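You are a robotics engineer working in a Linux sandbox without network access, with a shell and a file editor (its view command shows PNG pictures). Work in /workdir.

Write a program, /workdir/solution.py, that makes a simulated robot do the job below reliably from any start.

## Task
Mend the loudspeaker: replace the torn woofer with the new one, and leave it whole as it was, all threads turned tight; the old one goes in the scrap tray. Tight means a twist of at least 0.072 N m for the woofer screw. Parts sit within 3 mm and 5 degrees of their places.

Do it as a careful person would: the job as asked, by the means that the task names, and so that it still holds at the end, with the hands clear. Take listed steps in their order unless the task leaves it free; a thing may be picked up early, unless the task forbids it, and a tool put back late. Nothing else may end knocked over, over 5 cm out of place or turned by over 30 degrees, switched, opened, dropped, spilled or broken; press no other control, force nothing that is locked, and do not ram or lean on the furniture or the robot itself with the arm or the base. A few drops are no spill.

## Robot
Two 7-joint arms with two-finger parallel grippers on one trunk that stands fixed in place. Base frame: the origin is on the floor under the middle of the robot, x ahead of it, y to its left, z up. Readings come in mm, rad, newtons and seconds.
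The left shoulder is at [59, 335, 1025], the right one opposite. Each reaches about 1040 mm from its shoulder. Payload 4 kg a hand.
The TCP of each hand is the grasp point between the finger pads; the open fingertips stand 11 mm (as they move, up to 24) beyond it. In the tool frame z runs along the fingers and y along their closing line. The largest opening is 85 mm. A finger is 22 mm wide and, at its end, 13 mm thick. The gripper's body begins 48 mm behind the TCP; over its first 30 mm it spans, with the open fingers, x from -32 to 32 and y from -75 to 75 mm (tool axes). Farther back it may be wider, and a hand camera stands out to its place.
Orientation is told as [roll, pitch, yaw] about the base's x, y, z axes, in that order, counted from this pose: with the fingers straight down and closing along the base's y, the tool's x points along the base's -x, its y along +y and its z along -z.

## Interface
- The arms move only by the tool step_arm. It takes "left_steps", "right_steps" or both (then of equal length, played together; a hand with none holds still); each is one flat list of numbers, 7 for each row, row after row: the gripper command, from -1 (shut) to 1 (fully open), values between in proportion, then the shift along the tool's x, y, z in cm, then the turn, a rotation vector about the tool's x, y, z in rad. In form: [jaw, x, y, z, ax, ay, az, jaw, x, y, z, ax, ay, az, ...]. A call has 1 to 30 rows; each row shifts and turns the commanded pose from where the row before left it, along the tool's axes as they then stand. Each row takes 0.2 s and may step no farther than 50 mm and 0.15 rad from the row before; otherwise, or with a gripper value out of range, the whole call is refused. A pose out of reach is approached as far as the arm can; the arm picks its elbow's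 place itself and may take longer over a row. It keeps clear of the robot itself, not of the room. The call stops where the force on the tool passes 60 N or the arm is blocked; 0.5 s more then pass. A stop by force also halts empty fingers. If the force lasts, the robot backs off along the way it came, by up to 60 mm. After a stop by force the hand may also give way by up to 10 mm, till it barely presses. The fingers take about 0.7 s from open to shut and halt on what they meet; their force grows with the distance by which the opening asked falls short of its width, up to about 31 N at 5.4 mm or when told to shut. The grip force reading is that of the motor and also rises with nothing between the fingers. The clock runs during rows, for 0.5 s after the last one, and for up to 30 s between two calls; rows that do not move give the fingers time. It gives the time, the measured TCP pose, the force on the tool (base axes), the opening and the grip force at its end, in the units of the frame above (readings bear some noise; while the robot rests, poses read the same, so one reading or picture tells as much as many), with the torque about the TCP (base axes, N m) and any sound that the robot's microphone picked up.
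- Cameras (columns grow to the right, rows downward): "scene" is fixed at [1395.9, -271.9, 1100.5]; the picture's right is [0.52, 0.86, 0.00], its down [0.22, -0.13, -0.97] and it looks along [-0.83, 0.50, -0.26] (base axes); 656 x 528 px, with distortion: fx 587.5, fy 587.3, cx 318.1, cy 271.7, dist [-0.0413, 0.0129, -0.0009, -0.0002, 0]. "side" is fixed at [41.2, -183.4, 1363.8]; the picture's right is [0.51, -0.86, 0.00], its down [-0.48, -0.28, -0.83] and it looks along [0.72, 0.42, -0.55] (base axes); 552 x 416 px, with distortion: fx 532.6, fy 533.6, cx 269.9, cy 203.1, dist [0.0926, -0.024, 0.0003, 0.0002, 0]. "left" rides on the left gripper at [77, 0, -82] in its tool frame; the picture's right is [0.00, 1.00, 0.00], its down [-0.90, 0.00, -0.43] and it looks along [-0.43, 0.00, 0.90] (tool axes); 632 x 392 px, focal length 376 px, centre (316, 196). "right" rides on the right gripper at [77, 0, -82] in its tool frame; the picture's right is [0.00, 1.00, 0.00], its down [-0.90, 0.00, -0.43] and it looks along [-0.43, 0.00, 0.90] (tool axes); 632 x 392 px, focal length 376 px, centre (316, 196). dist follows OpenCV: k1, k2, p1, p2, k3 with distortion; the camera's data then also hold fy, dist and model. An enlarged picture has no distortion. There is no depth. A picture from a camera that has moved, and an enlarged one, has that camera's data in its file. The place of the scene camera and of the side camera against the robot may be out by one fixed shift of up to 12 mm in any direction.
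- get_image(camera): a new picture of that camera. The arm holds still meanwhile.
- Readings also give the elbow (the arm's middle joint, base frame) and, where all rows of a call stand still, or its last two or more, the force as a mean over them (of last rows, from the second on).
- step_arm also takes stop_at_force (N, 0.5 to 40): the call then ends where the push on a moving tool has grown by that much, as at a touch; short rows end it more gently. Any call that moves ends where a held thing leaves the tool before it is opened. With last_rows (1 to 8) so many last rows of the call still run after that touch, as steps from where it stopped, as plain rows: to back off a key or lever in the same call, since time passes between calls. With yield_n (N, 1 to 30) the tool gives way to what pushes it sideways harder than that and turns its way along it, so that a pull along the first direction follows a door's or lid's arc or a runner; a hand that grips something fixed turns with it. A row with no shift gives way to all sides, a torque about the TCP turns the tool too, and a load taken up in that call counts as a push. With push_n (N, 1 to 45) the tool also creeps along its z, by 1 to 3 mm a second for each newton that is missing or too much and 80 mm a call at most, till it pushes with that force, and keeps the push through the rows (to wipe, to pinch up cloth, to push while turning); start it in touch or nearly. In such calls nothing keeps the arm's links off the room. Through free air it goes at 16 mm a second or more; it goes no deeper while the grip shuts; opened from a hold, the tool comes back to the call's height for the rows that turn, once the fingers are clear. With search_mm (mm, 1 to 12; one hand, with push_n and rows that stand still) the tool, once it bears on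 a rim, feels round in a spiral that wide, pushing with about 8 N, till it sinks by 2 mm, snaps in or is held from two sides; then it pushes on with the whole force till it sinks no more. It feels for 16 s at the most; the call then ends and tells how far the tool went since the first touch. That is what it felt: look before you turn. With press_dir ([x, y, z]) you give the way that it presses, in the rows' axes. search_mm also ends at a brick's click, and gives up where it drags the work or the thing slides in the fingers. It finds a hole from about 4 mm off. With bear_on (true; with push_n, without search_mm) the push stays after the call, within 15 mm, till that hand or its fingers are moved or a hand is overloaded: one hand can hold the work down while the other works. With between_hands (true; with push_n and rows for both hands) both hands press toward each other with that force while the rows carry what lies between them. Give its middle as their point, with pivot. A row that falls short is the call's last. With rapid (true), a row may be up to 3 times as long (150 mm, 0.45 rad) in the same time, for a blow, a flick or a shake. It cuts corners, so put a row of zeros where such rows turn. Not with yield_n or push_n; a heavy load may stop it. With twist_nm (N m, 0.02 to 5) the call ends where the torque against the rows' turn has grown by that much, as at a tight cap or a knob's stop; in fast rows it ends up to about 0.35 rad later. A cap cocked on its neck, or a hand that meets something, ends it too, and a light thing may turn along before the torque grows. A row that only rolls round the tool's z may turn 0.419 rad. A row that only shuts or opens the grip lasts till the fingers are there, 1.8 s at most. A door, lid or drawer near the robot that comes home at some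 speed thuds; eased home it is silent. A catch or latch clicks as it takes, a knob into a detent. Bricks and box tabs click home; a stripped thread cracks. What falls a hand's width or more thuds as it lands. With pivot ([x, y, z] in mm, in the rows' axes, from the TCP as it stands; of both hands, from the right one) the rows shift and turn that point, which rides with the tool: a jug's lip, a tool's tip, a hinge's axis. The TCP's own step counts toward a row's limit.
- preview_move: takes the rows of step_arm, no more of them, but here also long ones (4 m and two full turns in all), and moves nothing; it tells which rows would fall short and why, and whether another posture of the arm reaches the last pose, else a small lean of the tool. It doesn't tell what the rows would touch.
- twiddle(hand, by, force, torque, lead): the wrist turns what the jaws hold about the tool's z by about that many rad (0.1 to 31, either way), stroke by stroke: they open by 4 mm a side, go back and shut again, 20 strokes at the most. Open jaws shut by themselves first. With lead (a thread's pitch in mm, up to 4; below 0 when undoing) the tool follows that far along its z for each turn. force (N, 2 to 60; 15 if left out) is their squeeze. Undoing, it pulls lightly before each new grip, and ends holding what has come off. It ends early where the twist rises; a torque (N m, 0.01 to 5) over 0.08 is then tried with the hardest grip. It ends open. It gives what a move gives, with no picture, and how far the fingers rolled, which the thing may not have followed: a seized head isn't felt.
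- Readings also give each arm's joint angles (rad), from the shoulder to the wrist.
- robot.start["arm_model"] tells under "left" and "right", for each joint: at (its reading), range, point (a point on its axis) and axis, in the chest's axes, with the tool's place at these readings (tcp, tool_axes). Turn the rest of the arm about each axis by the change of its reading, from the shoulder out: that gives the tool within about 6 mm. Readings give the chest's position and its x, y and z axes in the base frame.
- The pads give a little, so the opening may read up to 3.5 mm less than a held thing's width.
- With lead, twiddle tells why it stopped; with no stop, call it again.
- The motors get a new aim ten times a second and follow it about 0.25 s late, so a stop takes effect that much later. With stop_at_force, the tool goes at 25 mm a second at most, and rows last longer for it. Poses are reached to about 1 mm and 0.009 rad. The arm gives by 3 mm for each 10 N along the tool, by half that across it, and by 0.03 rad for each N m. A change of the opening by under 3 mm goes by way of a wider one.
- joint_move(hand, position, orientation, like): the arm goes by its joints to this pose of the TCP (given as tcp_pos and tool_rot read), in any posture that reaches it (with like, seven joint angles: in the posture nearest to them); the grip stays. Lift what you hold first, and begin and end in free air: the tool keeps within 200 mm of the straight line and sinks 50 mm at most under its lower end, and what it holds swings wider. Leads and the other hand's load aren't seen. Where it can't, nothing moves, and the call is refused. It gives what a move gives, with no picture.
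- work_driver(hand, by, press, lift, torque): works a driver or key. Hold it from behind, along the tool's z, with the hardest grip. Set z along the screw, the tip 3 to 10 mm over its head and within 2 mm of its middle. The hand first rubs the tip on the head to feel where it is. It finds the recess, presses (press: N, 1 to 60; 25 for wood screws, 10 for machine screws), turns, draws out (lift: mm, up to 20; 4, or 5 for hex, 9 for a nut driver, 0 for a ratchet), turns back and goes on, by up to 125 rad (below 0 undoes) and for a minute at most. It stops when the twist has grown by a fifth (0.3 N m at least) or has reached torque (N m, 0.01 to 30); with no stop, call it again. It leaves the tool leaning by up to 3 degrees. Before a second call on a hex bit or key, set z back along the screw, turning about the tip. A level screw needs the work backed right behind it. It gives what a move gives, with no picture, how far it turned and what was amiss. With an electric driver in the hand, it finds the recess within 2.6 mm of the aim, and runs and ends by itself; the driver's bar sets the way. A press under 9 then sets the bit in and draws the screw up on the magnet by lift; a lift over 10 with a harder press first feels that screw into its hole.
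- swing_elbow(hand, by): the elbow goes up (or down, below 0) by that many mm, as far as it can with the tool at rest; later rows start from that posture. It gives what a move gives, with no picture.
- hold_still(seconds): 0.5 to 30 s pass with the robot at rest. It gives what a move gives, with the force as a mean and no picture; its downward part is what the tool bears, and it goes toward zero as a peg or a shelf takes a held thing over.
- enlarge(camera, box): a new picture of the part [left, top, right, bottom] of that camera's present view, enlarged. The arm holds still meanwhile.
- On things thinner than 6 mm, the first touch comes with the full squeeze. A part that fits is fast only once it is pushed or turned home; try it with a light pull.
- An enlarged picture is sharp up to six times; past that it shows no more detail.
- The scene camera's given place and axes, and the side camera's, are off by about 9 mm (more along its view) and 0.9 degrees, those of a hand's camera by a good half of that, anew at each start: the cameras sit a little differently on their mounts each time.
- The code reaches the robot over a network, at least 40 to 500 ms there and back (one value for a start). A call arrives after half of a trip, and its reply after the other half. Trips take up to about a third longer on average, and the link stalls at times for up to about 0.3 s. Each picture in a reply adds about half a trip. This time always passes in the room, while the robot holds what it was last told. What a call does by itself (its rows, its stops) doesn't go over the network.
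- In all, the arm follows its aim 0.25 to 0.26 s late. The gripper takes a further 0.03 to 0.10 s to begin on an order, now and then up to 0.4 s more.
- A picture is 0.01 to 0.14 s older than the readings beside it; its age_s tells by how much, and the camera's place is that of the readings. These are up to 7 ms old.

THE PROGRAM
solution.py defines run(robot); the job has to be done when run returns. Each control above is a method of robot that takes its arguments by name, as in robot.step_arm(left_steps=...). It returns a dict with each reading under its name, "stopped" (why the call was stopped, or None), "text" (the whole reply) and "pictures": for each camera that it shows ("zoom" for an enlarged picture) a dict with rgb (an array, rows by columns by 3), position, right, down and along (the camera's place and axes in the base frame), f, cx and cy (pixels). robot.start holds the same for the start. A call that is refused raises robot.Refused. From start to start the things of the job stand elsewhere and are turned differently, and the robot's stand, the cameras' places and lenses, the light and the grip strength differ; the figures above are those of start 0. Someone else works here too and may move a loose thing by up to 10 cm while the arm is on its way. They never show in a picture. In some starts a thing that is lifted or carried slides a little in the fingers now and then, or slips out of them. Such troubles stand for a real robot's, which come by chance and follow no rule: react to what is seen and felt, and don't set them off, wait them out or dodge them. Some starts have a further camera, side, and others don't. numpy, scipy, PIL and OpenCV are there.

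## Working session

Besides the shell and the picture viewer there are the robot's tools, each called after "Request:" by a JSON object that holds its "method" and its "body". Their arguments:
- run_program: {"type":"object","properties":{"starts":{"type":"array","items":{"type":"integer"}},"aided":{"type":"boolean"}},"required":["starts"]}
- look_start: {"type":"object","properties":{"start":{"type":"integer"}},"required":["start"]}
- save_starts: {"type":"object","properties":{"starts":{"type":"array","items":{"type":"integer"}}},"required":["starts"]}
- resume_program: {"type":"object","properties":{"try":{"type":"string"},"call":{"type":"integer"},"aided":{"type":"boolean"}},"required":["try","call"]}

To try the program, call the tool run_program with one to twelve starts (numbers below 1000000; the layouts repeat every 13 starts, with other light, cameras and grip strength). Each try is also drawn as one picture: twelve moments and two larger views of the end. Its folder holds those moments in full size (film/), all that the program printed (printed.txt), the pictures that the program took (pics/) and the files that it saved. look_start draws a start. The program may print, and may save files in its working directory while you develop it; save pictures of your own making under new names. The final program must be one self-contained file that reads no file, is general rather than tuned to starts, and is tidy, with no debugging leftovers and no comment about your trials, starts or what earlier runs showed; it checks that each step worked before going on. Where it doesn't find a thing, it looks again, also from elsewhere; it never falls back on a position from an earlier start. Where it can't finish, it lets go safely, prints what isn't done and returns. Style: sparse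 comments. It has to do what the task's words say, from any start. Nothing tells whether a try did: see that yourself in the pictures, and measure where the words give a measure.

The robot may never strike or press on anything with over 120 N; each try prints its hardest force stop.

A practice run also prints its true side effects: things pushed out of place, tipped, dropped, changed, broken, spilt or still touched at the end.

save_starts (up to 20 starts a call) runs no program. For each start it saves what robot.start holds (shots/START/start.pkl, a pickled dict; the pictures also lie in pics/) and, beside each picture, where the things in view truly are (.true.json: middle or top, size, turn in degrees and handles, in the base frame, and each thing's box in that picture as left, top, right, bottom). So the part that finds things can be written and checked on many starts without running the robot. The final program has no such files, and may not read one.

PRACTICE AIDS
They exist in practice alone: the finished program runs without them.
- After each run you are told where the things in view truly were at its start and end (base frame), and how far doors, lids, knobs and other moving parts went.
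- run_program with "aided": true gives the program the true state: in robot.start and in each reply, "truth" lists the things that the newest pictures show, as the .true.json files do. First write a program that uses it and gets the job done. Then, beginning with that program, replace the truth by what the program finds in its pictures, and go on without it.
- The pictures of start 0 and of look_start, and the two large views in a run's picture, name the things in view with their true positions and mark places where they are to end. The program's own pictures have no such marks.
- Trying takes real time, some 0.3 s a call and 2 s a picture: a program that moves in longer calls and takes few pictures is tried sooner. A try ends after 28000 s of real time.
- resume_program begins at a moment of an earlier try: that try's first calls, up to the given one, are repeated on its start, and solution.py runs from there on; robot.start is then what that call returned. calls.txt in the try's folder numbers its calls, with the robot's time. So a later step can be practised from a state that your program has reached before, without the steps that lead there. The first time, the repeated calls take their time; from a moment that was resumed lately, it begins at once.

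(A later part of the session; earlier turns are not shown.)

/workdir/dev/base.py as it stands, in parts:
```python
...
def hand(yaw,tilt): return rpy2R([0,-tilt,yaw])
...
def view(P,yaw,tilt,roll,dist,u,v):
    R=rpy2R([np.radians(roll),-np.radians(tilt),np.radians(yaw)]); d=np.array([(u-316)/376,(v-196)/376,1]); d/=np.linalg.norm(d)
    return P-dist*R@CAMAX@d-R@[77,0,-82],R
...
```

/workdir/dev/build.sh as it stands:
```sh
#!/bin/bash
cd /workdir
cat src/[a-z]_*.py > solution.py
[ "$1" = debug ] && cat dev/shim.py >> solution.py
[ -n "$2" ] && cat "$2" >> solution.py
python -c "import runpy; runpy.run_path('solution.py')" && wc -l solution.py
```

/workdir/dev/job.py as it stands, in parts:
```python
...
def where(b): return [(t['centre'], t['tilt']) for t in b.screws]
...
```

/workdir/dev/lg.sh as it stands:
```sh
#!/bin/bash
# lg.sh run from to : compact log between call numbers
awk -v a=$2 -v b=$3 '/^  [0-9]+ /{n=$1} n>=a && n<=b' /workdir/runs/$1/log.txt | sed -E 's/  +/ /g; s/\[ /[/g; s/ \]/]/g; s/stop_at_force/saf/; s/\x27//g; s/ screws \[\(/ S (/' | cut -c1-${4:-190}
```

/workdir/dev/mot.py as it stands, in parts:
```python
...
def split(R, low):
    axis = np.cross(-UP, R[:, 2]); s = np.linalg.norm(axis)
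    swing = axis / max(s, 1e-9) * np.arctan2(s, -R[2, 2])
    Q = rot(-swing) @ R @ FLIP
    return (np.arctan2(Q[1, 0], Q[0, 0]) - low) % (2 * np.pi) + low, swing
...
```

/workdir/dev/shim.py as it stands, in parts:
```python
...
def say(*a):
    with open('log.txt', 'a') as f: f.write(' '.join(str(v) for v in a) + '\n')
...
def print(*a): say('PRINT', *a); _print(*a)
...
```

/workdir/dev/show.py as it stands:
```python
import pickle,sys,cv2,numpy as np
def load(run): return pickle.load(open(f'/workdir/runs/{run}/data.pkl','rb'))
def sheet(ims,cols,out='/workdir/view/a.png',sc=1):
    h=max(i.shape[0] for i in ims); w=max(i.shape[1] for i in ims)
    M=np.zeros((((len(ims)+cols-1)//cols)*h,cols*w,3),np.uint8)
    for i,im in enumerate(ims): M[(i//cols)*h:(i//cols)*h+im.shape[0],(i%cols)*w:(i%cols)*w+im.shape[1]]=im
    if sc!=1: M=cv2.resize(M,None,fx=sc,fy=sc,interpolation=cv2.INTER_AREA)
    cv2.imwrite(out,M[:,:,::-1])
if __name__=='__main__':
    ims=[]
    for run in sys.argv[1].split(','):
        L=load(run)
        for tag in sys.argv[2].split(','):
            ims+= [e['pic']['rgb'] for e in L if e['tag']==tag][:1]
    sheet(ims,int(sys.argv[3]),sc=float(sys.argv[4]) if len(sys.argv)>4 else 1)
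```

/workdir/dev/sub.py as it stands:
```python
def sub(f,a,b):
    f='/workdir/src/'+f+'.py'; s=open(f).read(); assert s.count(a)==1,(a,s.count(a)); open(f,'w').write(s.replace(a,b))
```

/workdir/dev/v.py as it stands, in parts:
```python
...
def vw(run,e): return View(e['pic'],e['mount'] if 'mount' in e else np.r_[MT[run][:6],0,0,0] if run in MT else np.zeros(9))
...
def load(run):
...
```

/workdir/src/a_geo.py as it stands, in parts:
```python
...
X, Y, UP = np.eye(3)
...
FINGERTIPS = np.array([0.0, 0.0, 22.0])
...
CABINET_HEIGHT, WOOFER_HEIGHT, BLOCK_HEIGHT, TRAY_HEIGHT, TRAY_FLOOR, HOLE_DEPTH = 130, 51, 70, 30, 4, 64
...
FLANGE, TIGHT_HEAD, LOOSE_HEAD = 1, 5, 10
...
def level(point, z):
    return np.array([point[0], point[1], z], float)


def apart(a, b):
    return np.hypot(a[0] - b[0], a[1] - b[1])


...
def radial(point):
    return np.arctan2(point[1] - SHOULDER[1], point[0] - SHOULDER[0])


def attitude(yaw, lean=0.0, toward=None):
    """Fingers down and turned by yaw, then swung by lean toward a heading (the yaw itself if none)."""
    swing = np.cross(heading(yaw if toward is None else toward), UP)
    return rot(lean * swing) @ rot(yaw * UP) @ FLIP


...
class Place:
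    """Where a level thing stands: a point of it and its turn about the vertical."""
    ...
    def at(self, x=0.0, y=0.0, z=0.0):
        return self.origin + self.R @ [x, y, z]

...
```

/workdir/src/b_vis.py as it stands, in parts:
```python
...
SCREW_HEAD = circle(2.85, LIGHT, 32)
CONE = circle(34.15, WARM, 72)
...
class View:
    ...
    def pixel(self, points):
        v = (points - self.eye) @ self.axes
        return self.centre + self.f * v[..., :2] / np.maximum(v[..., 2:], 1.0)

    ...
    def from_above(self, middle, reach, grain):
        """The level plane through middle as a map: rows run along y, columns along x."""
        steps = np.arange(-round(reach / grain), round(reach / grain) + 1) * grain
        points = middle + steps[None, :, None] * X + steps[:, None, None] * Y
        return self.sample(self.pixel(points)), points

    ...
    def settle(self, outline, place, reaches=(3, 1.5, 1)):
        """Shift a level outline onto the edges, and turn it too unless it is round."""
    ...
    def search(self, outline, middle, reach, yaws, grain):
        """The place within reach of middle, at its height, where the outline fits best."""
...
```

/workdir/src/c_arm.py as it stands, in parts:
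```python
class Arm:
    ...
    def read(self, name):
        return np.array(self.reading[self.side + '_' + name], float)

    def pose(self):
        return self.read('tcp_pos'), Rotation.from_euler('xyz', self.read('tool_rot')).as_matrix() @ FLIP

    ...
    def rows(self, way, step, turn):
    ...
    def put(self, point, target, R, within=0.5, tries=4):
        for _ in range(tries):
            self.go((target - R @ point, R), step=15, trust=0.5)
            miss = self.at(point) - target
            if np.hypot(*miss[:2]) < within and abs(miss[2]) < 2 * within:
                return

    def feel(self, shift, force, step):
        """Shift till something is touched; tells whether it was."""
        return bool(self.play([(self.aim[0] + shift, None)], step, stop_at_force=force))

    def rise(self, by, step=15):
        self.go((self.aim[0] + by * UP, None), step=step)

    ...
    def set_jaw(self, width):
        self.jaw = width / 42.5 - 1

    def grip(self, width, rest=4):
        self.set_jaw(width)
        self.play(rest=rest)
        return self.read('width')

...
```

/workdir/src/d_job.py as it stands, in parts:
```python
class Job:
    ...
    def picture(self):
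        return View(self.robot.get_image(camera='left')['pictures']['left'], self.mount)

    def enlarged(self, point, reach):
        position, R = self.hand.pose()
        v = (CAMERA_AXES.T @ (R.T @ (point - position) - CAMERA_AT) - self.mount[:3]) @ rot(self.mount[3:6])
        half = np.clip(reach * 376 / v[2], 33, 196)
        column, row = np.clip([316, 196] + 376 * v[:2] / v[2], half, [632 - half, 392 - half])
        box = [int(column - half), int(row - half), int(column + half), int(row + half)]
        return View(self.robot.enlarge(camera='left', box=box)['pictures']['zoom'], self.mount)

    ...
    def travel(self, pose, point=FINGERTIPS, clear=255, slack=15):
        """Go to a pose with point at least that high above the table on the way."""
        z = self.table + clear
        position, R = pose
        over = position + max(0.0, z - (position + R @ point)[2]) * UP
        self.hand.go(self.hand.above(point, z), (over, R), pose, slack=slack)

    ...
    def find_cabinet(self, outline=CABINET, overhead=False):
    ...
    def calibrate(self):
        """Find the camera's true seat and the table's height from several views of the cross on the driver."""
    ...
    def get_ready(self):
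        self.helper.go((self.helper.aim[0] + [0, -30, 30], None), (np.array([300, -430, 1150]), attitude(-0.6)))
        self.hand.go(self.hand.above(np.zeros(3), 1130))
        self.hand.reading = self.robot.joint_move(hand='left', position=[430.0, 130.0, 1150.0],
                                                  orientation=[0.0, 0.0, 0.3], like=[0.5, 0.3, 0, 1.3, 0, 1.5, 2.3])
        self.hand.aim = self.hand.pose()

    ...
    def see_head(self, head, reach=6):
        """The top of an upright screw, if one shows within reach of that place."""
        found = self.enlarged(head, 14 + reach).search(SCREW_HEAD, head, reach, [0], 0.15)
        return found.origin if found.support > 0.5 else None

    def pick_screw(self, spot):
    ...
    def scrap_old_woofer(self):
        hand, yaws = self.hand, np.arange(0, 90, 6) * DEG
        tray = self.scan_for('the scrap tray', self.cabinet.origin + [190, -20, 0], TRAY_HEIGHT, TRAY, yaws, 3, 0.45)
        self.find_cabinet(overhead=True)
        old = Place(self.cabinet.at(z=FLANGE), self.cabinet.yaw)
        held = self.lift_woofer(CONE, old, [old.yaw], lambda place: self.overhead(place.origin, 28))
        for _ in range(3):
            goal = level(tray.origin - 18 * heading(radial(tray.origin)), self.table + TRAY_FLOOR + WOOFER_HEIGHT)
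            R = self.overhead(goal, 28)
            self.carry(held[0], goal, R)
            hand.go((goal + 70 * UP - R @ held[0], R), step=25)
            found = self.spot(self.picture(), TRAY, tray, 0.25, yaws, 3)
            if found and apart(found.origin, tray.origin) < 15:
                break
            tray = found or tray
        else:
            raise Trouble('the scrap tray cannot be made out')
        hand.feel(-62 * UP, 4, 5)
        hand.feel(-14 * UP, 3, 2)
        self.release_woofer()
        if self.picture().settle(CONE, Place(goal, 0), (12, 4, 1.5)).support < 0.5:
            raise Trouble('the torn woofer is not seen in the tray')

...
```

```bash
cd /workdir; for s in 47 58; do echo == $s; tail -24 runs/026_start$s/log.txt | sed -E 's/  +/ /g; s/\[ /[/g; s/ \]/]/g; s/\x27//g' | grep -v "settle\|free"| cut -c1-230; done; echo == 54;  tail -30 runs/026_start54/log.txt | sed -E 's/  +/ /g; s/\[ /[/g; s/ \]/]/g; s/\x27//g' | cut -c1-230; echo == 50; tail -8 runs/026_start50/log.txt | cut -c1-200; python dev/slides.py 026 | cut -c1-330
```

```text
== 47
 302 enlarge insert_screw/see_head
# search SCREW_HEAD [595.43 82.81 879.86] 0.0 sup 0.94
# head [0.11 0.53] true (array([-0.33, 0.71, 0.14]), 0)
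 303 488 take_driver l 30 [403. 189.5 1014.7] F [-0.1 -0.6 -0.1] Tz 0.01 w 70.1 
 304 490 take_driver l 6 [373.5 205.5 990.4] F [0. 1.3 0.] Tz -0.02 w 70.1 
 305 get_image take_driver
 306 491 take_driver l 2 [372. 205.8 989.4] F [-0.6 0.5 0.1] Tz -0.02 w 70.1 
 307 494 take_driver l 8 {stop_at_force: 5} [372.3 206.2 957.] F [-0.5 -0.3 -0.1] Tz 0.01 w 70.1 
 308 495 take_driver l 2 [372.1 206. 954.4] F [0.6 0.1 0.2] Tz -0.01 w 70.1 
 309 496 take_driver l 2 [371.4 205.2 953.3] F [-0.6 0.2 0.1] Tz 0.01 w 70.1 
# put miss [0.07 -0.53 0.85]
 310 498 take_driver l 5 [371.7 205.1 953.5] F [0.1 -0.6 0.5] Tz 0.0 w 42.0 
 311 501 take_driver l 9 [372.2 205. 1047.3] F [0.2 0. -3.1] Tz -0.01 w 42.0 
 312 get_image take_driver
# driver [89.13 0.92 187.66] [-0.43 -0. -0.9] err [-0.58 -0.23 -0.42]
 313 507 take_driver l 23 [340.1 0.2 1087.8] F [-0.4 0.2 -2.4] Tz 0.04 w 42.0 
# dock [374.76 206.06 809.86] 26.57054079372342
 314 get_image set_way/green_shows
# driver [89.31 0.88 187.69] [-0.43 -0. -0.9] err [0.48 0.41 -0.95]
 315 511 set_way l 16 [340.9 0.5 1087.6] F [0.1 0.2 0.3] Tz -0.03 w 0.1 !! [heard: thud, stopped in row 16 (left hand): the held thing left the tool; the commanded pose is now the measured one]
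PRINT not done: the hand lost what it held
== 58
 295 564 insert_screw/feed l 2 [599.5 78. 907.1] F [0.1 -0.2 0.2] Tz 0.0 w 8.8 
# put miss [0.27 -0.05 0.2]
 296 567 insert_screw/feed l 10 {stop_at_force: 1.5} [599.2 78.4 897.9] F [-0.2 0.1 0.7] Tz -0.01 w 8.8 !! [TOUCH]
# feed True [-0.03 0.28 0.]
 297 569 insert_screw/release_screw l 4 [599.2 78.4 897.9] F [0.1 0.4 -0.3] Tz 0.02 w 24.0 
 298 571 insert_screw/release_screw l 3 [600.1 78.3 911.8] F [-0.1 0. 0.3] Tz 0.01 w 24.0 
 299 enlarge insert_screw/see_head
# search SCREW_HEAD [600.11 78.34 880.21] 0.0 sup 0.88
# head [0.09 0.12] true (array([-0.02, -0.22, -0.21]), 0)
 300 579 take_driver l 30 [377.4 212.6 993.6] F [0.7 1.4 0.4] Tz 0.0 w 70.2 
 301 580 take_driver l 1 [377.6 212.6 993.9] F [0.4 -0.1 0.4] Tz 0.0 w 70.2 
 302 get_image take_driver
 303 582 take_driver l 2 [379.3 212.8 987.5] F [-0.6 -0.8 -0.4] Tz 0.02 w 70.2 
 304 585 take_driver l 8 {stop_at_force: 5} [379.2 212.8 954.9] F [-0.3 0.3 1.2] Tz 0.01 w 70.2 
 305 586 take_driver l 2 [379.3 213.5 952.6] F [-0.3 0.6 -0.7] Tz 0.03 w 70.2 
# put miss [-0.22 0.18 0.55]
 306 588 take_driver l 5 [379.7 212.7 952.9] F [0.5 -0.1 2.3] Tz -0.02 w 42.0 
 307 592 take_driver l 9 [379. 213.4 1045.8] F [-0.7 0.3 -3.4] Tz -0.02 w 42.0 
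 308 get_image take_driver
# driver [82.5 0.16 189.69] [-0.4 -0. -0.92] err [-0.27 -0.38 0.48]
 309 596 take_driver l 16 [343.9 18.2 1087.9] F [-0.5 -0.3 0.8] Tz 0.0 w 0.0 !! [heard: thud, thud, thud, thud, stopped in row 16 (left hand): the held thing left the tool; the commanded pose is now the measured one]
PRINT not done: the hand lost what it held
== 54
 248 379 insert_screw/release_screw l 3 [670.4 -15.7 913.5] F [-0.6 -0.4 -0.6] Tz 0.01 w 24.1 
 249 enlarge insert_screw/see_head
# search SCREW_HEAD [670.46 -15.33 879.98] 0.0 sup 0.44
# head None true (array([0.5 , 0.53, 0.02]), 0)
 250 381 insert_screw/pick_screw/find_cabinet l 8 [603.3 59.6 1030.7] F [-0.1 0.1 0.3] Tz 0.01 w 24.1 
 251 get_image insert_screw/pick_screw/find_cabinet
# settle CABINET [629.85 20.96 869.98] 3.1 sup 0.66
# cabinet [629.85 20.96 869.98] 3.10 sup 0.66 err [-0.24 -0.09 -0.02] 3.0 screws [([-39.0, -38.9, 2.0], 0), ([-54.6, 136.2, 8.0], 0), ([39.1, -38.1, 2.0], 0), ([55.5, 135.2, 8.0], 0)]
 252 384 insert_screw/pick_screw l 7 [671.5 -16.2 915.4] F [-0.1 -0.1 0.4] Tz -0.01 w 24.1 
 253 enlarge insert_screw/pick_screw/see_head
# search SCREW_HEAD [665.95 -22. 882.98] 0.0 sup 0.44
# head None true (array([0.1 , 0.87, -2.98]), 0)
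 254 386 insert_screw/pick_screw/find_cabinet l 8 [602.5 59. 1030.2] F [0.8 -0.5 -0.1] Tz 0.03 w 24.1 
 255 get_image insert_screw/pick_screw/find_cabinet
# settle CABINET [629.61 21.08 869.98] 3.1 sup 0.66
# cabinet [629.61 21.08 869.98] 3.08 sup 0.66 err [-0.48 0.03 -0.02] 3.0 screws [([-38.8, -39.1, 2.0], 0), ([-54.4, 136.0, 8.0], 0), ([39.4, -38.3, 2.0], 0), ([55.7, 135.1, 8.0], 0)]
 256 388 insert_screw/pick_screw l 7 [669.5 -16.3 915.3] F [0.4 -0.5 0.4] Tz -0.03 w 24.1 
 257 enlarge insert_screw/pick_screw/see_head
# search SCREW_HEAD [666.28 -22.36 882.98] 0.0 sup 0.53
# head [-4.38 -6.6] true (array([0.35, 0.77, -2.98]), 0)
 258 389 insert_screw/pick_screw l 2 [665.2 -21.9 910.6] F [0.4 1. 0.2] Tz -0.05 w 24.1 
# put miss [-0.33 0.42 -0.43]
 259 391 insert_screw/pick_screw l 4 {stop_at_force: 3} [665.4 -21.8 902.1] F [-0.9 -0.1 -0.4] Tz -0.01 w 24.1 
 260 392 insert_screw/pick_screw l 2 [665.3 -22.1 901.3] F [0. -0.1 -0.1] Tz 0.0 w 24.1 
# put miss [-0.14 0.36 0.27]
 261 394 insert_screw/pick_screw l 4 [665.9 -15.7 901.8] F [-3.5 7.3 2.2] Tz 0.01 w 8.4 
 262 395 insert_screw/pick_screw l 5 {stop_at_force: 6} [666. -15.7 901.8] F [-0.1 0. 0.1] Tz -0.01 w 8.4 !! [TOUCH]
 263 398 insert_screw/pick_screw l 13 [667.5 -18.8 903.1] F [5.3 -4.5 0.7] Tz -0.01 w 8.4 
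 264 400 insert_screw/pick_screw l 5 {stop_at_force: 6} [665.5 -15.2 910.9] F [0.5 -0.4 0.1] Tz 0.0 w 0.2 !! [stopped in row 5 (left hand): the held thing left the tool; the commanded pose is now the measured one]
PRINT not done: the hand lost what it held
== 50
#    settle TRAY [834.48  24.49 769.97] 0.1 sup 0.49
  190 337 scrap_old_woofer l 14 {'stop_at_force': 4} [807.8  35.5 822.3] F [-0.4 -0.9 -4. ] Tz 0.0 w 20.0 
  191 339 scrap_old_woofer l 8 {'stop_at_force': 3} [808.4  35.7 816.2] F [ 3.2  0.1 -3.9] Tz 0.01 w 20.0 !! ['TOUCH']
  192 341 scrap_old_woofer/release_woofer l 4  [807.6  34.8 817.6] F [ 0.4 -0.3  0.3] Tz 0.05 w 34.2 
  193 342 scrap_old_woofer/release_woofer l 4  [808.   34.5 860.9] F [ 0.3  0.7 -0.8] Tz 0.02 w 34.2 
  194 get_image scrap_old_woofer
#    settle CONE [817.48  37.5  794.97] 0.0 sup 0.08
PRINT not done: the torn woofer is not seen in the tray
026_start46 | take [ 83.6 1. 189.2] 38:green_shows [-3.7 -0.5 4.3] S120 [-0.55 0.47] true ( ([-0.21, 0.67, 0.01]), 1) S279 [ 0.88 -0.16] true ( ([0.05, 0.15, 0.21]), 0) | take [ 88.2 -0.2 186.4] 336:tighten [ 4.7 0.7 -3.1] 349:set_way [-9. -0.4 8.3]
026_start47 | take [ 83. 0. 188.6] S107 [-0.56 -0.48] true ( ([ 0.13, -0.05, -0.46]), 0) S126 [-0.85 -0.27] true ( ([-0.5 , 0.08, 0.14]), 1) S145 [1.23 0.58] true ( ([ 1.13, -0.19, 0.64]), 0) S295 [-0.66 0.67] true ( ([-0.49, 0.67, 0.04]), 0) | take [ 89.1 0.9 187.7] !!315 ['heard: thud', 'stopped in row 16 (left hand): the held
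026_start48 | take [ 84.2 1.4 188.8] | take [ 81.5 4.2 190.1]
026_start49 | take [ 85.5 1.4 188.5] 72:undo [-3. -1.2 5.9] | take [ 84.6 0.2 188.3] 390:tighten [-3.7 -0.4 5.4] 402:set_way [-3.8 -0.8 7.3]
026_start50 | take [ 82.8 1.3 189.7] S128 [0.88 0.11] true ( ([ 0.61, 0.08, -0.57]), 1) S148 [-0.54 -0.65] true ( ([-0.34, -0.73, -0.47]), 0) S168 [-0.74 -1.16] true ( ([-0.17, -0.98, -0.67]), 0)
026_start51 | take [ 84.9 1.5 188. ] 131:stow_driver [-1.1 -0.8 1.1] S196 [2.15 0.86] true ( ([1.61, 0.19, 1.31]), 3) S362 [-0.88 -0.56] true ( ([ 0.06, -0.51, -0.3 ]), 0) | take [ 79.7 -0.2 191. ]
026_start52 | take [ 84.7 1.5 188.2] W205 [1.2 1.2 0.2] tilt [-0.1 -0.38] S286 [0.89 0.28] true ( ([-0.5 , 0.34, 0.83]), 0) | take [ 80.6 3.4 190.6]
026_start53 | take [ 83.8 1.7 188.8] S292 [ 0.82 -0.14] true ( ([-0.09, -0.11, -0.18]), 1) | take [ 81.1 0.2 189.3]
026_start54 | take [ 84. 0.2 189.7] 66:undo [ 1.8 0.3 -1. ] S242 [ 1.6 -0.53] true ( ([ 0.67, -0.32, 0.32]), 1) !!264 ['stopped in row 5 (left hand): the held thing left the tool; the com
026_start55 | take [ 84. 0.9 189.4] S179 [1.3 0.88] true ( ([0.95, 0.14, 0.33]), 1) M247:fit_new_woofer/lift_woofer new woofer [-20. 56. 0.] S325 [1.3 0.6] true ( ([-0.5 , 0.53, 1.03]), 1) | take [ 84.1 2. 189.5]
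026_start56 | take [ 84.7 1. 189.3] S227 [ 0.75 -0.4 ] true ( ([-0.29, -0.03, 0.31]), 1) S251 [ 1.07 -0.42] true ( ([-0.06, 0.06, 1.41]), 0) | take [ 84.6 -4.1 189. ] 324:set_way [-6.9 4.1 7.2] 348:tighten [-6.8 0. 6.5] 370:tighten [ 1.9 0.2 -0.9] 372:tighten [-4.5 -0.3 6.4] 381:tighten [ 2.3 0.1 -1. ] 404:tighten [ 12.3 -1.4 -1
026_start58 | take [ 83.7 1.2 188.5] 44:undo [-4.4 -0.8 8.1] S121 [-0.93 -0.36] true ( ([-0.32, 0.4 , -0.22]), 0) W200 [-1.2 0.1 3.2] tilt [-0.06 -0.73] S291 [-1.5 -0.06] true ( ([ 0.1 , 0.47, -0.82]), 1) | take [ 82.5 0.2 189.7] !!309 ['heard: thud, thud, thud, thud', 'stopped in row 16 (left hand): the
```

```bash
cd /workdir; cat > dev/carry.py <<'E'
import sys,re,glob,numpy as np,collections
tot=collections.defaultdict(lambda:[0,0,0,0])
for d in sorted(sum((glob.glob(f'/workdir/runs/{a}*') for a in sys.argv[1:]),[])):
    last=None;P=None;T=0
    for l in open(d+'/log.txt'):
        m=re.match(r'  (\d+) (\d+) (\S*) l \d+ .*?\[(.*?)\] F .* w (\S+)',l)
        m2=re.match(r'  (\d+) (\d+) (\S*) r ',l)
        if m:
            p=np.array(m[4].split(),float); t=float(m[2]); w=float(m[5])
            if P is not None and 38<w<47:
                k='/'.join(m[3].split('/')[:3]); tot[k][0]+=np.linalg.norm(p-P); tot[k][1]+=t-T
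            P,T=p,t
        elif m2: tot['helper'][1]+=float(m2[2])-T; T=float(m2[2])
    n=tot['n']; n[0]+=1
n=tot.pop('n')[0]
for k,v in tot.items(): print('%-32s %6.0f mm %5.0f s'%(k,v[0]/n,v[1]/n))
print(sum(v[0] for v in tot.values())/n,sum(v[1] for v in tot.values())/n)
E
python dev/carry.py 026_start46 026_start48 026_start49 026_start52 026_start55
python - <<'E'
exec(open('/workdir/dev/v.py').read())
ims=[]
L=load('026_start54')
for e in L:
    if e['n'] in (249,253,257): ims.append(cv2.resize(np.array(e['pic']['rgb']),(420,420)))
L=load('026_start50')
ims.append(np.array(L[-1]['pic']['rgb']))
sheet(ims,2)
E
```

```text
Traceback (most recent call last):
  File "/workdir/dev/carry.py", line 9, in <module>
    p=np.array(m[4].split(),float); t=float(m[2]); w=float(m[5])
ValueError: could not convert string to float: '430.0,'
```

View /workdir/view/a.png

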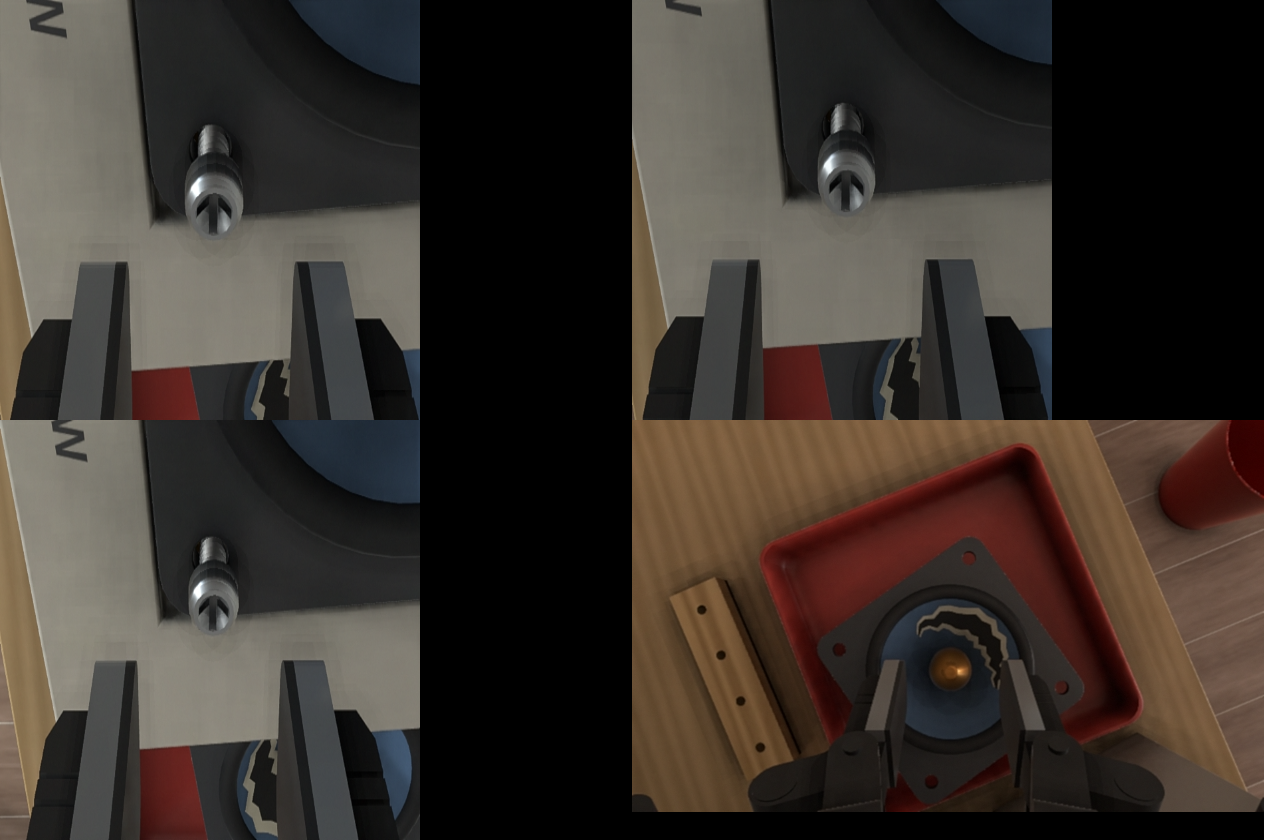

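```bash
cd /workdir; sed -i 's/l \\d+ .\*?\\\[(.\*?)\\\] F/l \\d+ .*\\[([^][]*)\\] F/' dev/carry.py; python dev/carry.py 026_start46 026_start48 026_start49 026_start52 026_start55
cat > dev/heads.py <<'E'
exec(open('/workdir/dev/v.py').read())
import os,re
def heads(pats):
    D=[]
    for d in sorted(sum((glob.glob(f'/workdir/runs/{a}*') for a in pats),[])):
        run=os.path.basename(d)
        try: L=load(run)
        except Exception: continue
        for e in L:
            if e['tag'].endswith('see_head') and e['truth'] and 'mount' in e:
                v=vw(run,e); S=[t for t in e['truth'] if t['name']=='woofer screw']
                if not S: continue
                h,w=v.rgb.shape[:2]
                t=min(S,key=lambda t:np.linalg.norm(v.pixel(np.array(t['centre'])+8*UP)-[w/2,h/2]))
                D.append((run,e,np.array(t['centre'])+8*UP,t))
    return D
E
python - <<'E'
exec(open('/workdir/dev/heads.py').read())
D=heads(['025','026']); print(len(D), D[0][1]['pic']['rgb'].shape)
R=[]
for run,e,p,t in D:
    v=vw(run,e); f=v.search(SCREW_HEAD,p+[1,1,0],6,[0],0.15); R.append((f.support,apart(f.origin,p),f.origin))
s=np.array([r[0] for r in R]); d=np.array([r[1] for r in R])
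print(np.percentile(s,[0,1,2,5,10,50]),np.percentile(d,[50,90,99,100]))
o=np.argsort(s); pick=list(o[:20])+list(np.random.RandomState(0).choice(o[20:],20,replace=False))
ims=[]
for i in pick:
    run,e,p,t=D[i]; v=vw(run,e); im=np.uint8(np.nan_to_num(v.from_above(R[i][2] if d[i]<2 else p,11,0.14)[0]))
    c=v.pixel(R[i][2] if d[i]<2 else p); k=v.f/np.linalg.norm(p-v.eye)
    im=cv2.getRectSubPix(np.array(e['pic']['rgb']),(int(22*k),int(22*k)),(float(c[0]),float(c[1]-4*k))); im=cv2.resize(im,(156,156),interpolation=cv2.INTER_AREA)
    cv2.putText(im,'%.2f %s'%(s[i],run[-2:]),(2,12),0,0.4,(255,255,0)); ims.append(im)
sheet(ims,8)
E
```

```text
helper                                0 mm    32 s
take_driver                         673 mm    18 s
undo/seat_bit/find_cabinet          723 mm    11 s
undo/seat_bit                       615 mm    25 s
undo                                 18 mm    26 s
undo/draw_bit                        82 mm     8 s
stow_driver                         977 mm    32 s
stow_driver/feed                    148 mm    32 s
set_way                               4 mm     9 s
tighten/seat_bit/find_cabinet       724 mm     9 s
tighten/seat_bit                    630 mm    29 s
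tighten                              25 mm    39 s
tighten/draw_bit                    119 mm     8 s
                                    287 mm     5 s
5026.101011693593 283.6
399 (392, 632, 3)
[0.25 0.66 0.72 0.75 0.78 0.91] [0.51 1.   1.46 1.95]
```

View /workdir/view/a.png

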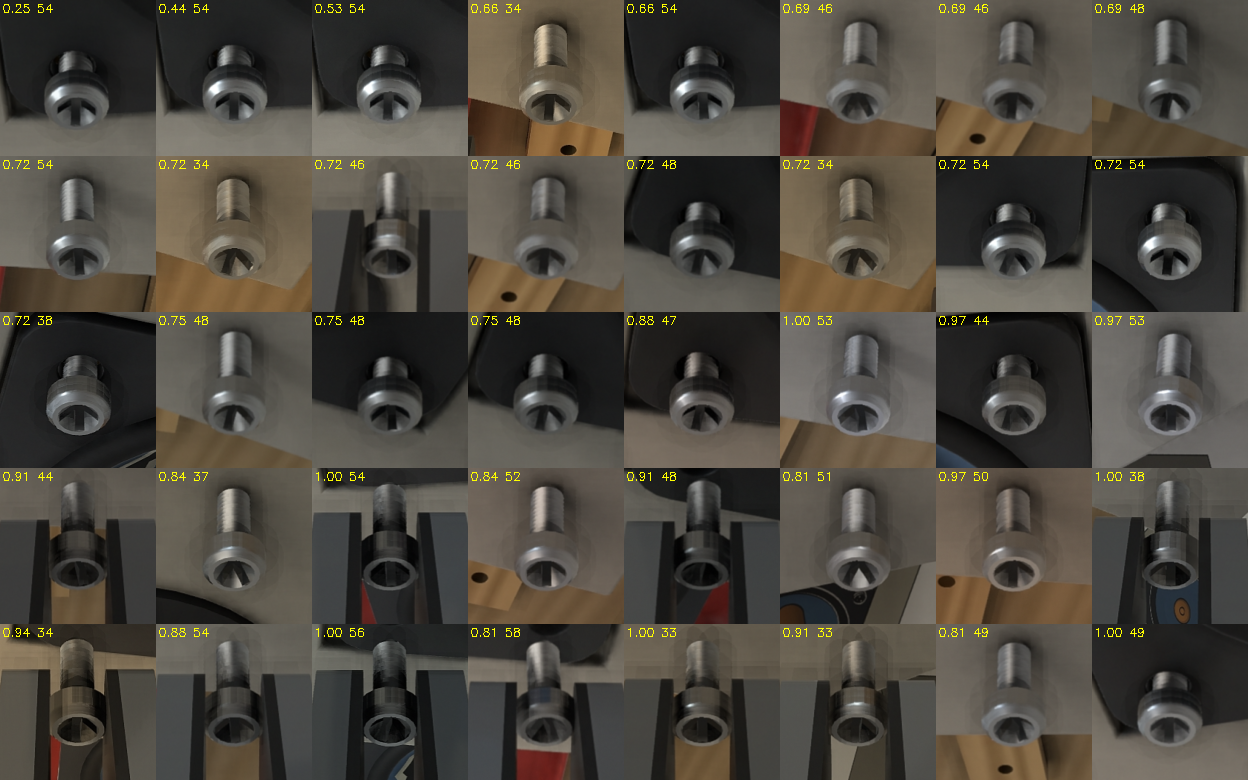

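```bash
cd /workdir; python - <<'E'
exec(open('/workdir/dev/heads.py').read())
D=heads(['024','025','026']); print(len(D))
maps=[]
for run,e,p,t in D:
    v=vw(run,e); rgb,pts=v.from_above(p,16,0.15); maps.append((np.nan_to_num(rgb.mean(2)).astype(np.float32),pts))
pickle.dump((maps,[(r,e['n'],e['tag'],p) for r,e,p,t in D]),open('/tmp/maps.pkl','wb'))
r=np.hypot(*np.mgrid[-26:27,-26:27])*0.15
def evalu(fn,name):
    T=[];F=[];E=[]
    for (g,pts),(run,e,p,t) in zip(maps,D):
        s=fn(g); d=np.hypot(pts[...,0]-p[0],pts[...,1]-p[1])
        a=np.where(d<2,s,-9); b=np.where((d>3)&(d<12),s,-9)
        T.append(a.max()); F.append(b.max()); E.append(d.ravel()[a.argmax()])
    T,F=np.array(T),np.array(F)
    print(name,'true',np.percentile(T,[0,1,5,50]),'false',np.percentile(F,[50,95,99,100]),'wrong',(F>T).sum(),'err',np.percentile(E,[50,95,100]))
    return T,F
for r0,r1 in ((3.0,3.3),(3.1,3.4),(3.2,3.5),(3.1,3.6)):
  for k in (1,7):
    ring=np.uint8((r>=r0)&(r<=r1)); disc=np.float32(r<2.3); disc/=disc.sum()
    def fn(g):
        g=cv2.GaussianBlur(g,(0,0),1.5); lo=cv2.erode(g,ring); m=cv2.filter2D(cv2.erode(g,np.ones((k,k),np.uint8)),-1,disc)
        return (lo-m)/(lo+m+20)
    evalu(fn,f'{r0} {r1} {k}')
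E
```

```text
520
3.0 3.3 1 true [0.08 0.1  0.15 0.26] false [-0.01  0.04  0.07  0.1 ] wrong 0 err [0.54 1.17 1.86]
3.0 3.3 7 true [0.19 0.23 0.28 0.37] false [0.06 0.17 0.22 0.26] wrong 0 err [0.54 1.17 1.86]
3.1 3.4 1 true [0.09 0.14 0.17 0.29] false [-0.01  0.04  0.07  0.1 ] wrong 0 err [0.54 1.17 1.82]
3.1 3.4 7 true [0.21 0.25 0.29 0.4 ] false [0.06 0.17 0.22 0.26] wrong 0 err [0.54 1.17 1.82]
3.2 3.5 1 true [0.09 0.13 0.17 0.28] false [-0.01  0.04  0.07  0.1 ] wrong 0 err [0.54 1.24 1.86]
3.2 3.5 7 true [0.19 0.22 0.28 0.39] false [0.06 0.17 0.22 0.26] wrong 0 err [0.54 1.21 1.86]
3.1 3.6 1 true [0.04 0.09 0.14 0.26] false [-0.01  0.04  0.07  0.1 ] wrong 0 err [0.54 1.21 1.86]
3.1 3.6 7 true [0.14 0.19 0.25 0.38] false [0.06 0.16 0.22 0.26] wrong 0 err [0.54 1.21 1.86]
```

```bash
cd /workdir; python - <<'E'
exec(open('/workdir/dev/heads.py').read())
D=heads(['024','025','026'])
r=np.hypot(*np.mgrid[-24:25,-24:25])*0.15
ring=np.uint8(abs(r-3.25)<0.15); disc=np.float32(r<2.3); disc/=disc.sum()
out=[]
for run,e,p,t in D:
    v=vw(run,e); rgb,pts=v.from_above(p,16,0.15); g=cv2.GaussianBlur(np.nan_to_num(rgb.mean(2)),(0,0),1.5)
    lo=cv2.erode(g,ring); m=cv2.filter2D(g,-1,disc); s=(lo-m)/(lo+m+20)
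    d=np.hypot(pts[...,0]-p[0],pts[...,1]-p[1]); P=pts.reshape(-1,3)
    a=np.where(d<2,s,-9); b=np.where((d>3)&(d<12),s,-9)
    fa=v.settle(SCREW_HEAD,Place(P[a.argmax()],0),(0.3,0.2)); fb=v.settle(SCREW_HEAD,Place(P[b.argmax()],0),(0.3,0.2))
    old=v.search(SCREW_HEAD,p,6,[0],0.15)
    out.append((a.max(),fa.support,b.max(),fb.support,apart(fa.origin,P[a.argmax()]),apart(old.origin,P[a.argmax()]),apart(old.origin,fa.origin)))
o=np.array(out)
for k in (0,0.1,0.2,0.3,0.5):
    print(k,'true',np.percentile(o[:,0]+k*o[:,1],[0,1,5,50]),'false',np.percentile(o[:,2]+k*o[:,3],[50,95,99,100]))
print(np.percentile(o[:,4:],[50,95,100],axis=0))
E
```

```text
0 true [0.09 0.14 0.17 0.29] false [-0.01  0.04  0.07  0.1 ]
0.1 true [0.18 0.21 0.26 0.38] false [-0.01  0.05  0.07  0.1 ]
0.2 true [0.25 0.28 0.34 0.47] false [-0.01  0.07  0.1   0.13]
0.3 true [0.3  0.37 0.42 0.56] false [-0.01  0.09  0.13  0.18]
0.5 true [0.39 0.52 0.58 0.74] false [-0.    0.15  0.22  0.29]
[[0.13 0.13 0.  ]
 [0.28 0.29 0.01]
 [0.46 6.72 6.92]]
```

```bash
cd /workdir; python - <<'E'
import sys,re,glob,numpy as np,collections
tot=collections.defaultdict(lambda:[0,0,0,0])
for d in sorted(sum((glob.glob(f'/workdir/runs/{a}*') for a in ['024','025','026']),[])):
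    last=None;P=None;T=0;dist=0;t0=0;prev=None;rows=[]
    for l in open(d+'/log.txt'):
        m=re.match(r'  (\d+) (\d+) (\S*) l \d+ .*\[([^][]*)\] F .* w (\S+)',l)
        g=re.match(r'  (\d+) get_image (\S*)',l)
        if g: tag=g[2]
        if m:
            p=np.array(m[4].split(),float); T=float(m[2])
            if P is not None: dist+=np.linalg.norm(p-P)
            P=p
        if l.startswith('# driver'):
            v=np.array(re.search(r'\[(.*?)\]',l)[1].split(),float)
            if tag!='take_driver':
                rows.append((prev.split('/')[-1]+'>'+tag.split('/')[-1],dist,T-t0,np.linalg.norm(v)-np.linalg.norm(last)>1.5))
            last=v;dist=0;t0=T;prev=tag
    if any(r[3] for r in rows):
        for k,a,b,c in rows: t=tot[k]; t[0]+=1;t[1]+=a;t[2]+=b;t[3]+=c
for k,v in tot.items(): print('%-32s n %3d %6.0f mm %5.0f s  slides %d'%(k,*v))
E
```

```text
take_driver>green_shows          n  19   3898 mm    88 s  slides 3
green_shows>green_shows          n  11      0 mm     0 s  slides 0
green_shows>find_cabinet         n  19   4583 mm   196 s  slides 4
find_cabinet>find_cabinet        n  20   6860 mm   484 s  slides 4
find_cabinet>stow_driver         n   4   1935 mm    81 s  slides 1
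green_shows>set_way              n  13     32 mm    61 s  slides 3
set_way>green_shows              n  13      0 mm     0 s  slides 0
find_cabinet>green_shows         n   1    388 mm    24 s  slides 0
green_shows>stow_driver          n   5    456 mm   117 s  slides 0
find_cabinet>seat_bit            n  55   7779 mm   146 s  slides 4
seat_bit>find_cabinet            n  42   8382 mm   714 s  slides 2
seat_bit>stow_driver             n   8   3286 mm   172 s  slides 1
seat_bit>seat_bit                n   5    113 mm    29 s  slides 1
seat_bit>green_shows             n   4   1194 mm    87 s  slides 0
stow_driver>take_driver          n   1    457 mm    30 s  slides 0
take_driver>find_cabinet         n   1    412 mm     9 s  slides 1
```

```bash
cd /workdir; grep -l "twiddle" runs/*/solution.py runs/*/calls.txt dev/*.py 2>/dev/null | head; grep -l "work_driver" runs/*/calls.txt | head; ls runs | cut -d_ -f1 | uniq | tr '\n' ' '; ls dev; ls *.md *.txt 2>/dev/null
```

```text
runs/003_start0/calls.txt
runs/004_start0/calls.txt
runs/005_start0/calls.txt
runs/006_start0/calls.txt
runs/007_start0/calls.txt
002 003 004 005 006 007 008 009 010 011 012 013 014 015 016 017 018 019 020 021 022 023 024 025 026 base.py
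build.sh
calsim.py
carry.py
e1.py
e10.py
e11.py
e12.py
e13.py
e2.py
e3.py
e4.py
e5.py
e6.py
e7.py
e8.py
e9.py
heads.py
job.py
kin.py
lg.sh
mont.py
mot.py
mounts.pkl
reach.py
shim.py
show.py
slides.py
strip.py
sub.py
sum.py
t1.py
t10.py
t2.py
t3.py
t4.py
t5.py
t6.py
t7.py
t8.py
t9.py
v.py
```

```bash
cd /workdir; python - <<'E'
exec(open('dev/sub.py').read())
sub('d_job','''        found = self.enlarged(head, 14 + reach).search(SCREW_HEAD, head, reach, [0], 0.15)
        return found.origin if found.support > 0.5 else None
''','''        view = self.enlarged(head, 14 + reach)
        rgb, points = view.from_above(head, reach + 4, 0.15)
        grey = cv2.GaussianBlur(np.nan_to_num(rgb.mean(2)), (0, 0), 1.5)
        radius = 0.15 * np.hypot(*np.mgrid[-24:25, -24:25])
        rim = cv2.erode(grey, np.uint8(abs(radius - 3.25) < 0.15))
        recess = cv2.filter2D(grey, -1, (radius < 2.3) / np.sum(radius < 2.3))
        score = (rim - recess) / (rim + recess + 20) * (np.linalg.norm(points - head, axis=2) < reach)
        found = view.settle(SCREW_HEAD, Place(points.reshape(-1, 3)[score.argmax()], 0), (0.3, 0.2))
        return found.origin if score.max() + 0.3 * found.support > 0.24 else None
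''')
sub('d_job','''        if self.picture().settle(CONE, Place(goal, 0), (12, 4, 1.5)).support < 0.5:''','''        if self.picture().search(CONE, goal, 40, [0], 1.0).support < 0.35:''')
E
cat > dev/x1.py <<'E'

def mend(s):
    s.get_ready(); s.calibrate(); s.find_cabinet(); hand = s.hand
    def scr(head):
        s.picture(); t = min(_S, key=lambda t: np.linalg.norm(t['centre'] - head)); say('# screw', t['centre'], t['yaw'], t['tilt'])
    for corner, clear in (((-39, -39), 1.0), ((39, -39), 0.3)):
        head = s.cabinet.at(*corner, TIGHT_HEAD); R = attitude(radial(head) + 1.2)
        hand.set_jaw(18)
        s.travel((head + 14 * UP - R @ FINGERTIPS, R), clear=CABINET_HEIGHT + 45)
        head = s.see_head(head); scr(head)
        hand.put(FINGERTIPS, head + 4 * UP, R)
        hand.feel(-10 * UP, 3, 1); say('# touch', hand.at(FINGERTIPS) - head)
        hand.put(FINGERTIPS, hand.at(FINGERTIPS) * [0, 0, 1] + level(head, clear), R, 0.3)
        for kw in (dict(by=-6.0, force=60, torque=0.3, lead=-0.7), dict(by=-6.0, force=60, torque=0.3, lead=-0.7), dict(by=20.0, force=60, torque=0.12, lead=0.7), dict(by=3.0, force=60, torque=0.2, lead=0.7)):
            hand.reading = s.robot.twiddle(hand='left', **kw); say(hand.reading['text'][:600].replace('\n', ' | ') if 0 else ''); hand.aim = hand.pose(); scr(head)
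        hand.grip(24); hand.rise(20)
Job.mend = mend
E
dev/build.sh debug dev/x1.py
```

```text
1049 solution.py
```

Request:
{"method": "run_program", "body": {"starts": [1], "aided": true}}

```text
start 1: the program ran to its end; ended at 382 s after 66 calls; force stops 0; side effects: none; picture: runs/027_start1/film.png
truly, at the start (base frame, mm): spare loudspeaker middle [634.0, 93.0, 806.0], turned 2.0 degrees; new woofer middle [437.0, -4.0, 773.0], turned 90.0 degrees; woofer screw middle [597.0, 13.0, 867.0], turned 2.0 degrees; woofer screw middle [595.0, 91.0, 867.0], turned 2.0 degrees; woofer screw middle [675.0, 15.0, 867.0], turned 2.0 degrees; woofer screw middle [673.0, 93.0, 867.0], turned 2.0 degrees; torn woofer middle [635.0, 53.0, 853.0], turned 2.0 degrees; scrap tray top [835.0, 25.0, 744.0], turned 0.0 degrees; cross screwdriver middle [445.0, 238.0, 841.0], turned 5.0 degrees; electric cross screwdriver middle [362.0, 232.0, 899.0], turned 5.0 degrees; way bar (green end pushed in: it drives in; red: o middle [361.0, 237.0, 848.0], slid to -5.0 (shut -5.0, open 5.0); electric cross screwdriver shaft middle [362.0, 231.0, 795.0], turned to -0.0 degrees (shut 0.0, open 360.0); tool block middle [404.0, 235.0, 775.0], turned 5.0 degrees; leaflet middle [816.0, 370.0, 873.0], turned -6.0 degrees
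truly, at the end (base frame, mm): spare loudspeaker middle [634.0, 93.0, 806.0], turned 2.0 degrees; new woofer middle [437.0, -4.0, 773.0], turned 90.0 degrees; woofer screw middle [597.0, 13.0, 867.0], turned -22.0 degrees; woofer screw middle [595.0, 91.0, 867.0], turned 2.0 degrees; woofer screw middle [675.0, 15.0, 867.0], turned -23.0 degrees; torn woofer middle [635.0, 53.0, 853.0], turned 1.0 degrees; scrap tray top [835.0, 25.0, 744.0], turned 0.0 degrees; scrap tray middle [835.0, 25.0, 755.0], turned 0.0 degrees; screw stand middle [855.0, 183.0, 746.0], turned -7.0 degrees; cross screwdriver middle [445.0, 238.0, 841.0], turned 5.0 degrees; tool block middle [404.0, 235.0, 775.0], turned 5.0 degrees; electric cross screwdriver middle [362.0, 232.0, 899.0], turned 5.0 degrees; leaflet middle [816.0, 370.0, 873.0], turned -6.0 degrees; way bar (green end pushed in: it drives in; red: o middle [361.0, 237.0, 848.0], slid to -5.0 (shut -5.0, open 5.0); electric cross screwdriver shaft middle [362.0, 231.0, 795.0], turned to -0.0 degrees (shut 0.0, open 360.0)
truly, parts that move: way bar (green end pushed in: it drives in; red: o slides from -5 (shut) to 5 (open) mm: -5 at the start, -5 to -5 on the way, -5 at the end; electric cross screwdriver shaft turns from 0 (shut) to 360 (open) degrees: -0 at the start, -0 to -0 on the way, -0 at the end
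done
```

```bash
cd /workdir; dev/lg.sh 027_start1 30 200 420 | grep -v "get_image\|^$\|settle"
```

```text
 30 enlarge see_head
# head [0.12 -0.17] true (array([0.41, -0.47, -0.39]), 0)
# screw [597.0, 13.0, 867.0] 2.0 0
 32 43 l 2 [597.4 13.8 900.8] F [-0.3 0. 0.] Tz 0.01 w 17.5 
 33 44 l 2 [596.4 14.1 901.1] F [0. -0.3 0.2] Tz 0.01 w 17.5 
 34 45 l 2 [596.3 14.2 900.9] F [0.7 0.1 -0.1] Tz 0.01 w 17.5 
 35 46 l 2 [596.3 14.1 901.1] F [0.6 0.6 -0.5] Tz 0.0 w 17.5 
# put miss [-0.46 0.79 -0.29]
 36 48 l 11 {saf: 3} [597.4 14.6 895.3] F [-0.8 0.6 0.5] Tz -0.04 w 17.5 !! [TOUCH]
# touch [0.64 1.29 -2.09]
 37 50 l 2 [596.5 12.4 895.] F [0. -0.7 -0.1] Tz -0.01 w 17.5 
 38 50 l 2 [596.5 12.6 896.4] F [0.4 0.3 0.7] Tz -0.02 w 17.5 
 39 52 l 2 [595.4 12.4 896.7] F [0.5 -0.3 -0.1] Tz 0.04 w 17.5 
 40 52 l 2 [596.4 13.8 896.] F [-0.9 0.5 -0.2] Tz 0.04 w 17.5 
# put miss [-0.18 0.51 -0.3]
 41 80 l 0 {hand: left, by: -6.0, force: 60, torque: 0.3, lead: -0.7} [596.9 13.5 897.] F [0. 0.3 0.7] Tz 0.01 w 14.3 !! [fingers rolled: -6.004, strokes: 3]
# screw [597.0, 13.0, 868.0] -12.0 0
 43 122 l 0 {hand: left, by: -6.0, force: 60, torque: 0.3, lead: -0.7} [597.3 13.3 898.] F [-0.1 0.3 0.1] Tz 0.01 w 14.3 !! [fingers rolled: -6.004, strokes: 4]
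# screw [597.0, 13.0, 869.0] -27.0 0
 45 189 l 0 {hand: left, by: 20.0, force: 60, torque: 0.12, lead: 0.7} [596.4 13.1 895.6] F [0.2 -0.4 0.3] Tz 0.01 w 14.3 !! [fingers rolled: 12.339, strokes: 6, stopped: the twist at the wrist rose to the torque asked for]
# screw [597.0, 13.0, 867.0] -18.0 0
 47 209 l 0 {hand: left, by: 3.0, force: 60, torque: 0.2, lead: 0.7} [595.6 13.7 895.6] F [-0.7 0.6 -0.5] Tz 0.03 w 14.3 !! [fingers rolled: 3.002, strokes: 2]
# screw [597.0, 13.0, 867.0] -22.0 0
 49 211 l 4 [595.6 13.8 895.6] F [0.2 -0.2 -0.1] Tz -0.03 w 24.4 
 50 212 l 3 [596.1 13.7 914.4] F [-0.2 0.9 -0.1] Tz 0.04 w 24.4 
 51 215 l 10 [673.8 15.9 912.5] F [-0.5 0.6 -0.1] Tz -0.04 w 18.7 
 52 enlarge see_head
# head [0.33 -0.07] true (array([0.44, -0.67, -0.39]), 0)
# screw [675.0, 15.0, 867.0] 2.0 0
 54 216 l 2 [674.6 15.7 902.2] F [-0.3 0.5 -0.1] Tz 0.0 w 18.7 
# put miss [-0.33 0.06 0.81]
 55 219 l 11 {saf: 3} [674.2 15.8 895.1] F [-0.7 -0.2 1.] Tz 0.0 w 18.7 !! [TOUCH]
# touch [-0.76 0.19 -2.29]
 56 220 l 2 [675. 15.5 895.1] F [-0.5 -0.3 -0.5] Tz 0.0 w 18.7 
# put miss [0.07 -0.14 -0.3]
 57 248 l 0 {hand: left, by: -6.0, force: 60, torque: 0.3, lead: -0.7} [674.6 15.7 896.1] F [-0.5 -0.2 0.] Tz 0.01 w 14.0 !! [fingers rolled: -6.004, strokes: 3]
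# screw [675.0, 15.0, 868.0] -12.0 0
 59 289 l 0 {hand: left, by: -6.0, force: 60, torque: 0.3, lead: -0.7} [673.2 15.8 897.2] F [0.3 0.2 -0.4] Tz 0.01 w 14.2 !! [fingers rolled: -6.004, strokes: 4]
# screw [675.0, 15.0, 869.0] -21.0 0
 61 351 l 0 {hand: left, by: 20.0, force: 60, torque: 0.12, lead: 0.7} [674.8 15.7 895.5] F [0. 0. 0.4] Tz -0.01 w 14.2 !! [fingers rolled: 12.601, strokes: 6, stopped: the twist at the wrist rose to the torque asked for]
# screw [675.0, 15.0, 867.0] -20.0 0
 63 379 l 0 {hand: left, by: 3.0, force: 60, torque: 0.2, lead: 0.7} [674.4 14.9 895.5] F [-1.3 0.6 0.3] Tz -0.02 w 14.2 !! [fingers rolled: 3.002, strokes: 3]
# screw [675.0, 15.0, 867.0] -23.0 0
 65 381 l 4 [674.4 14.9 895.5] F [0.2 0.3 0.] Tz 0.03 w 24.1 
 66 382 l 3 [674.8 16.1 916.1] F [0.5 1.3 -0.2] Tz 0.0 w 24.1 
PRINT done
```

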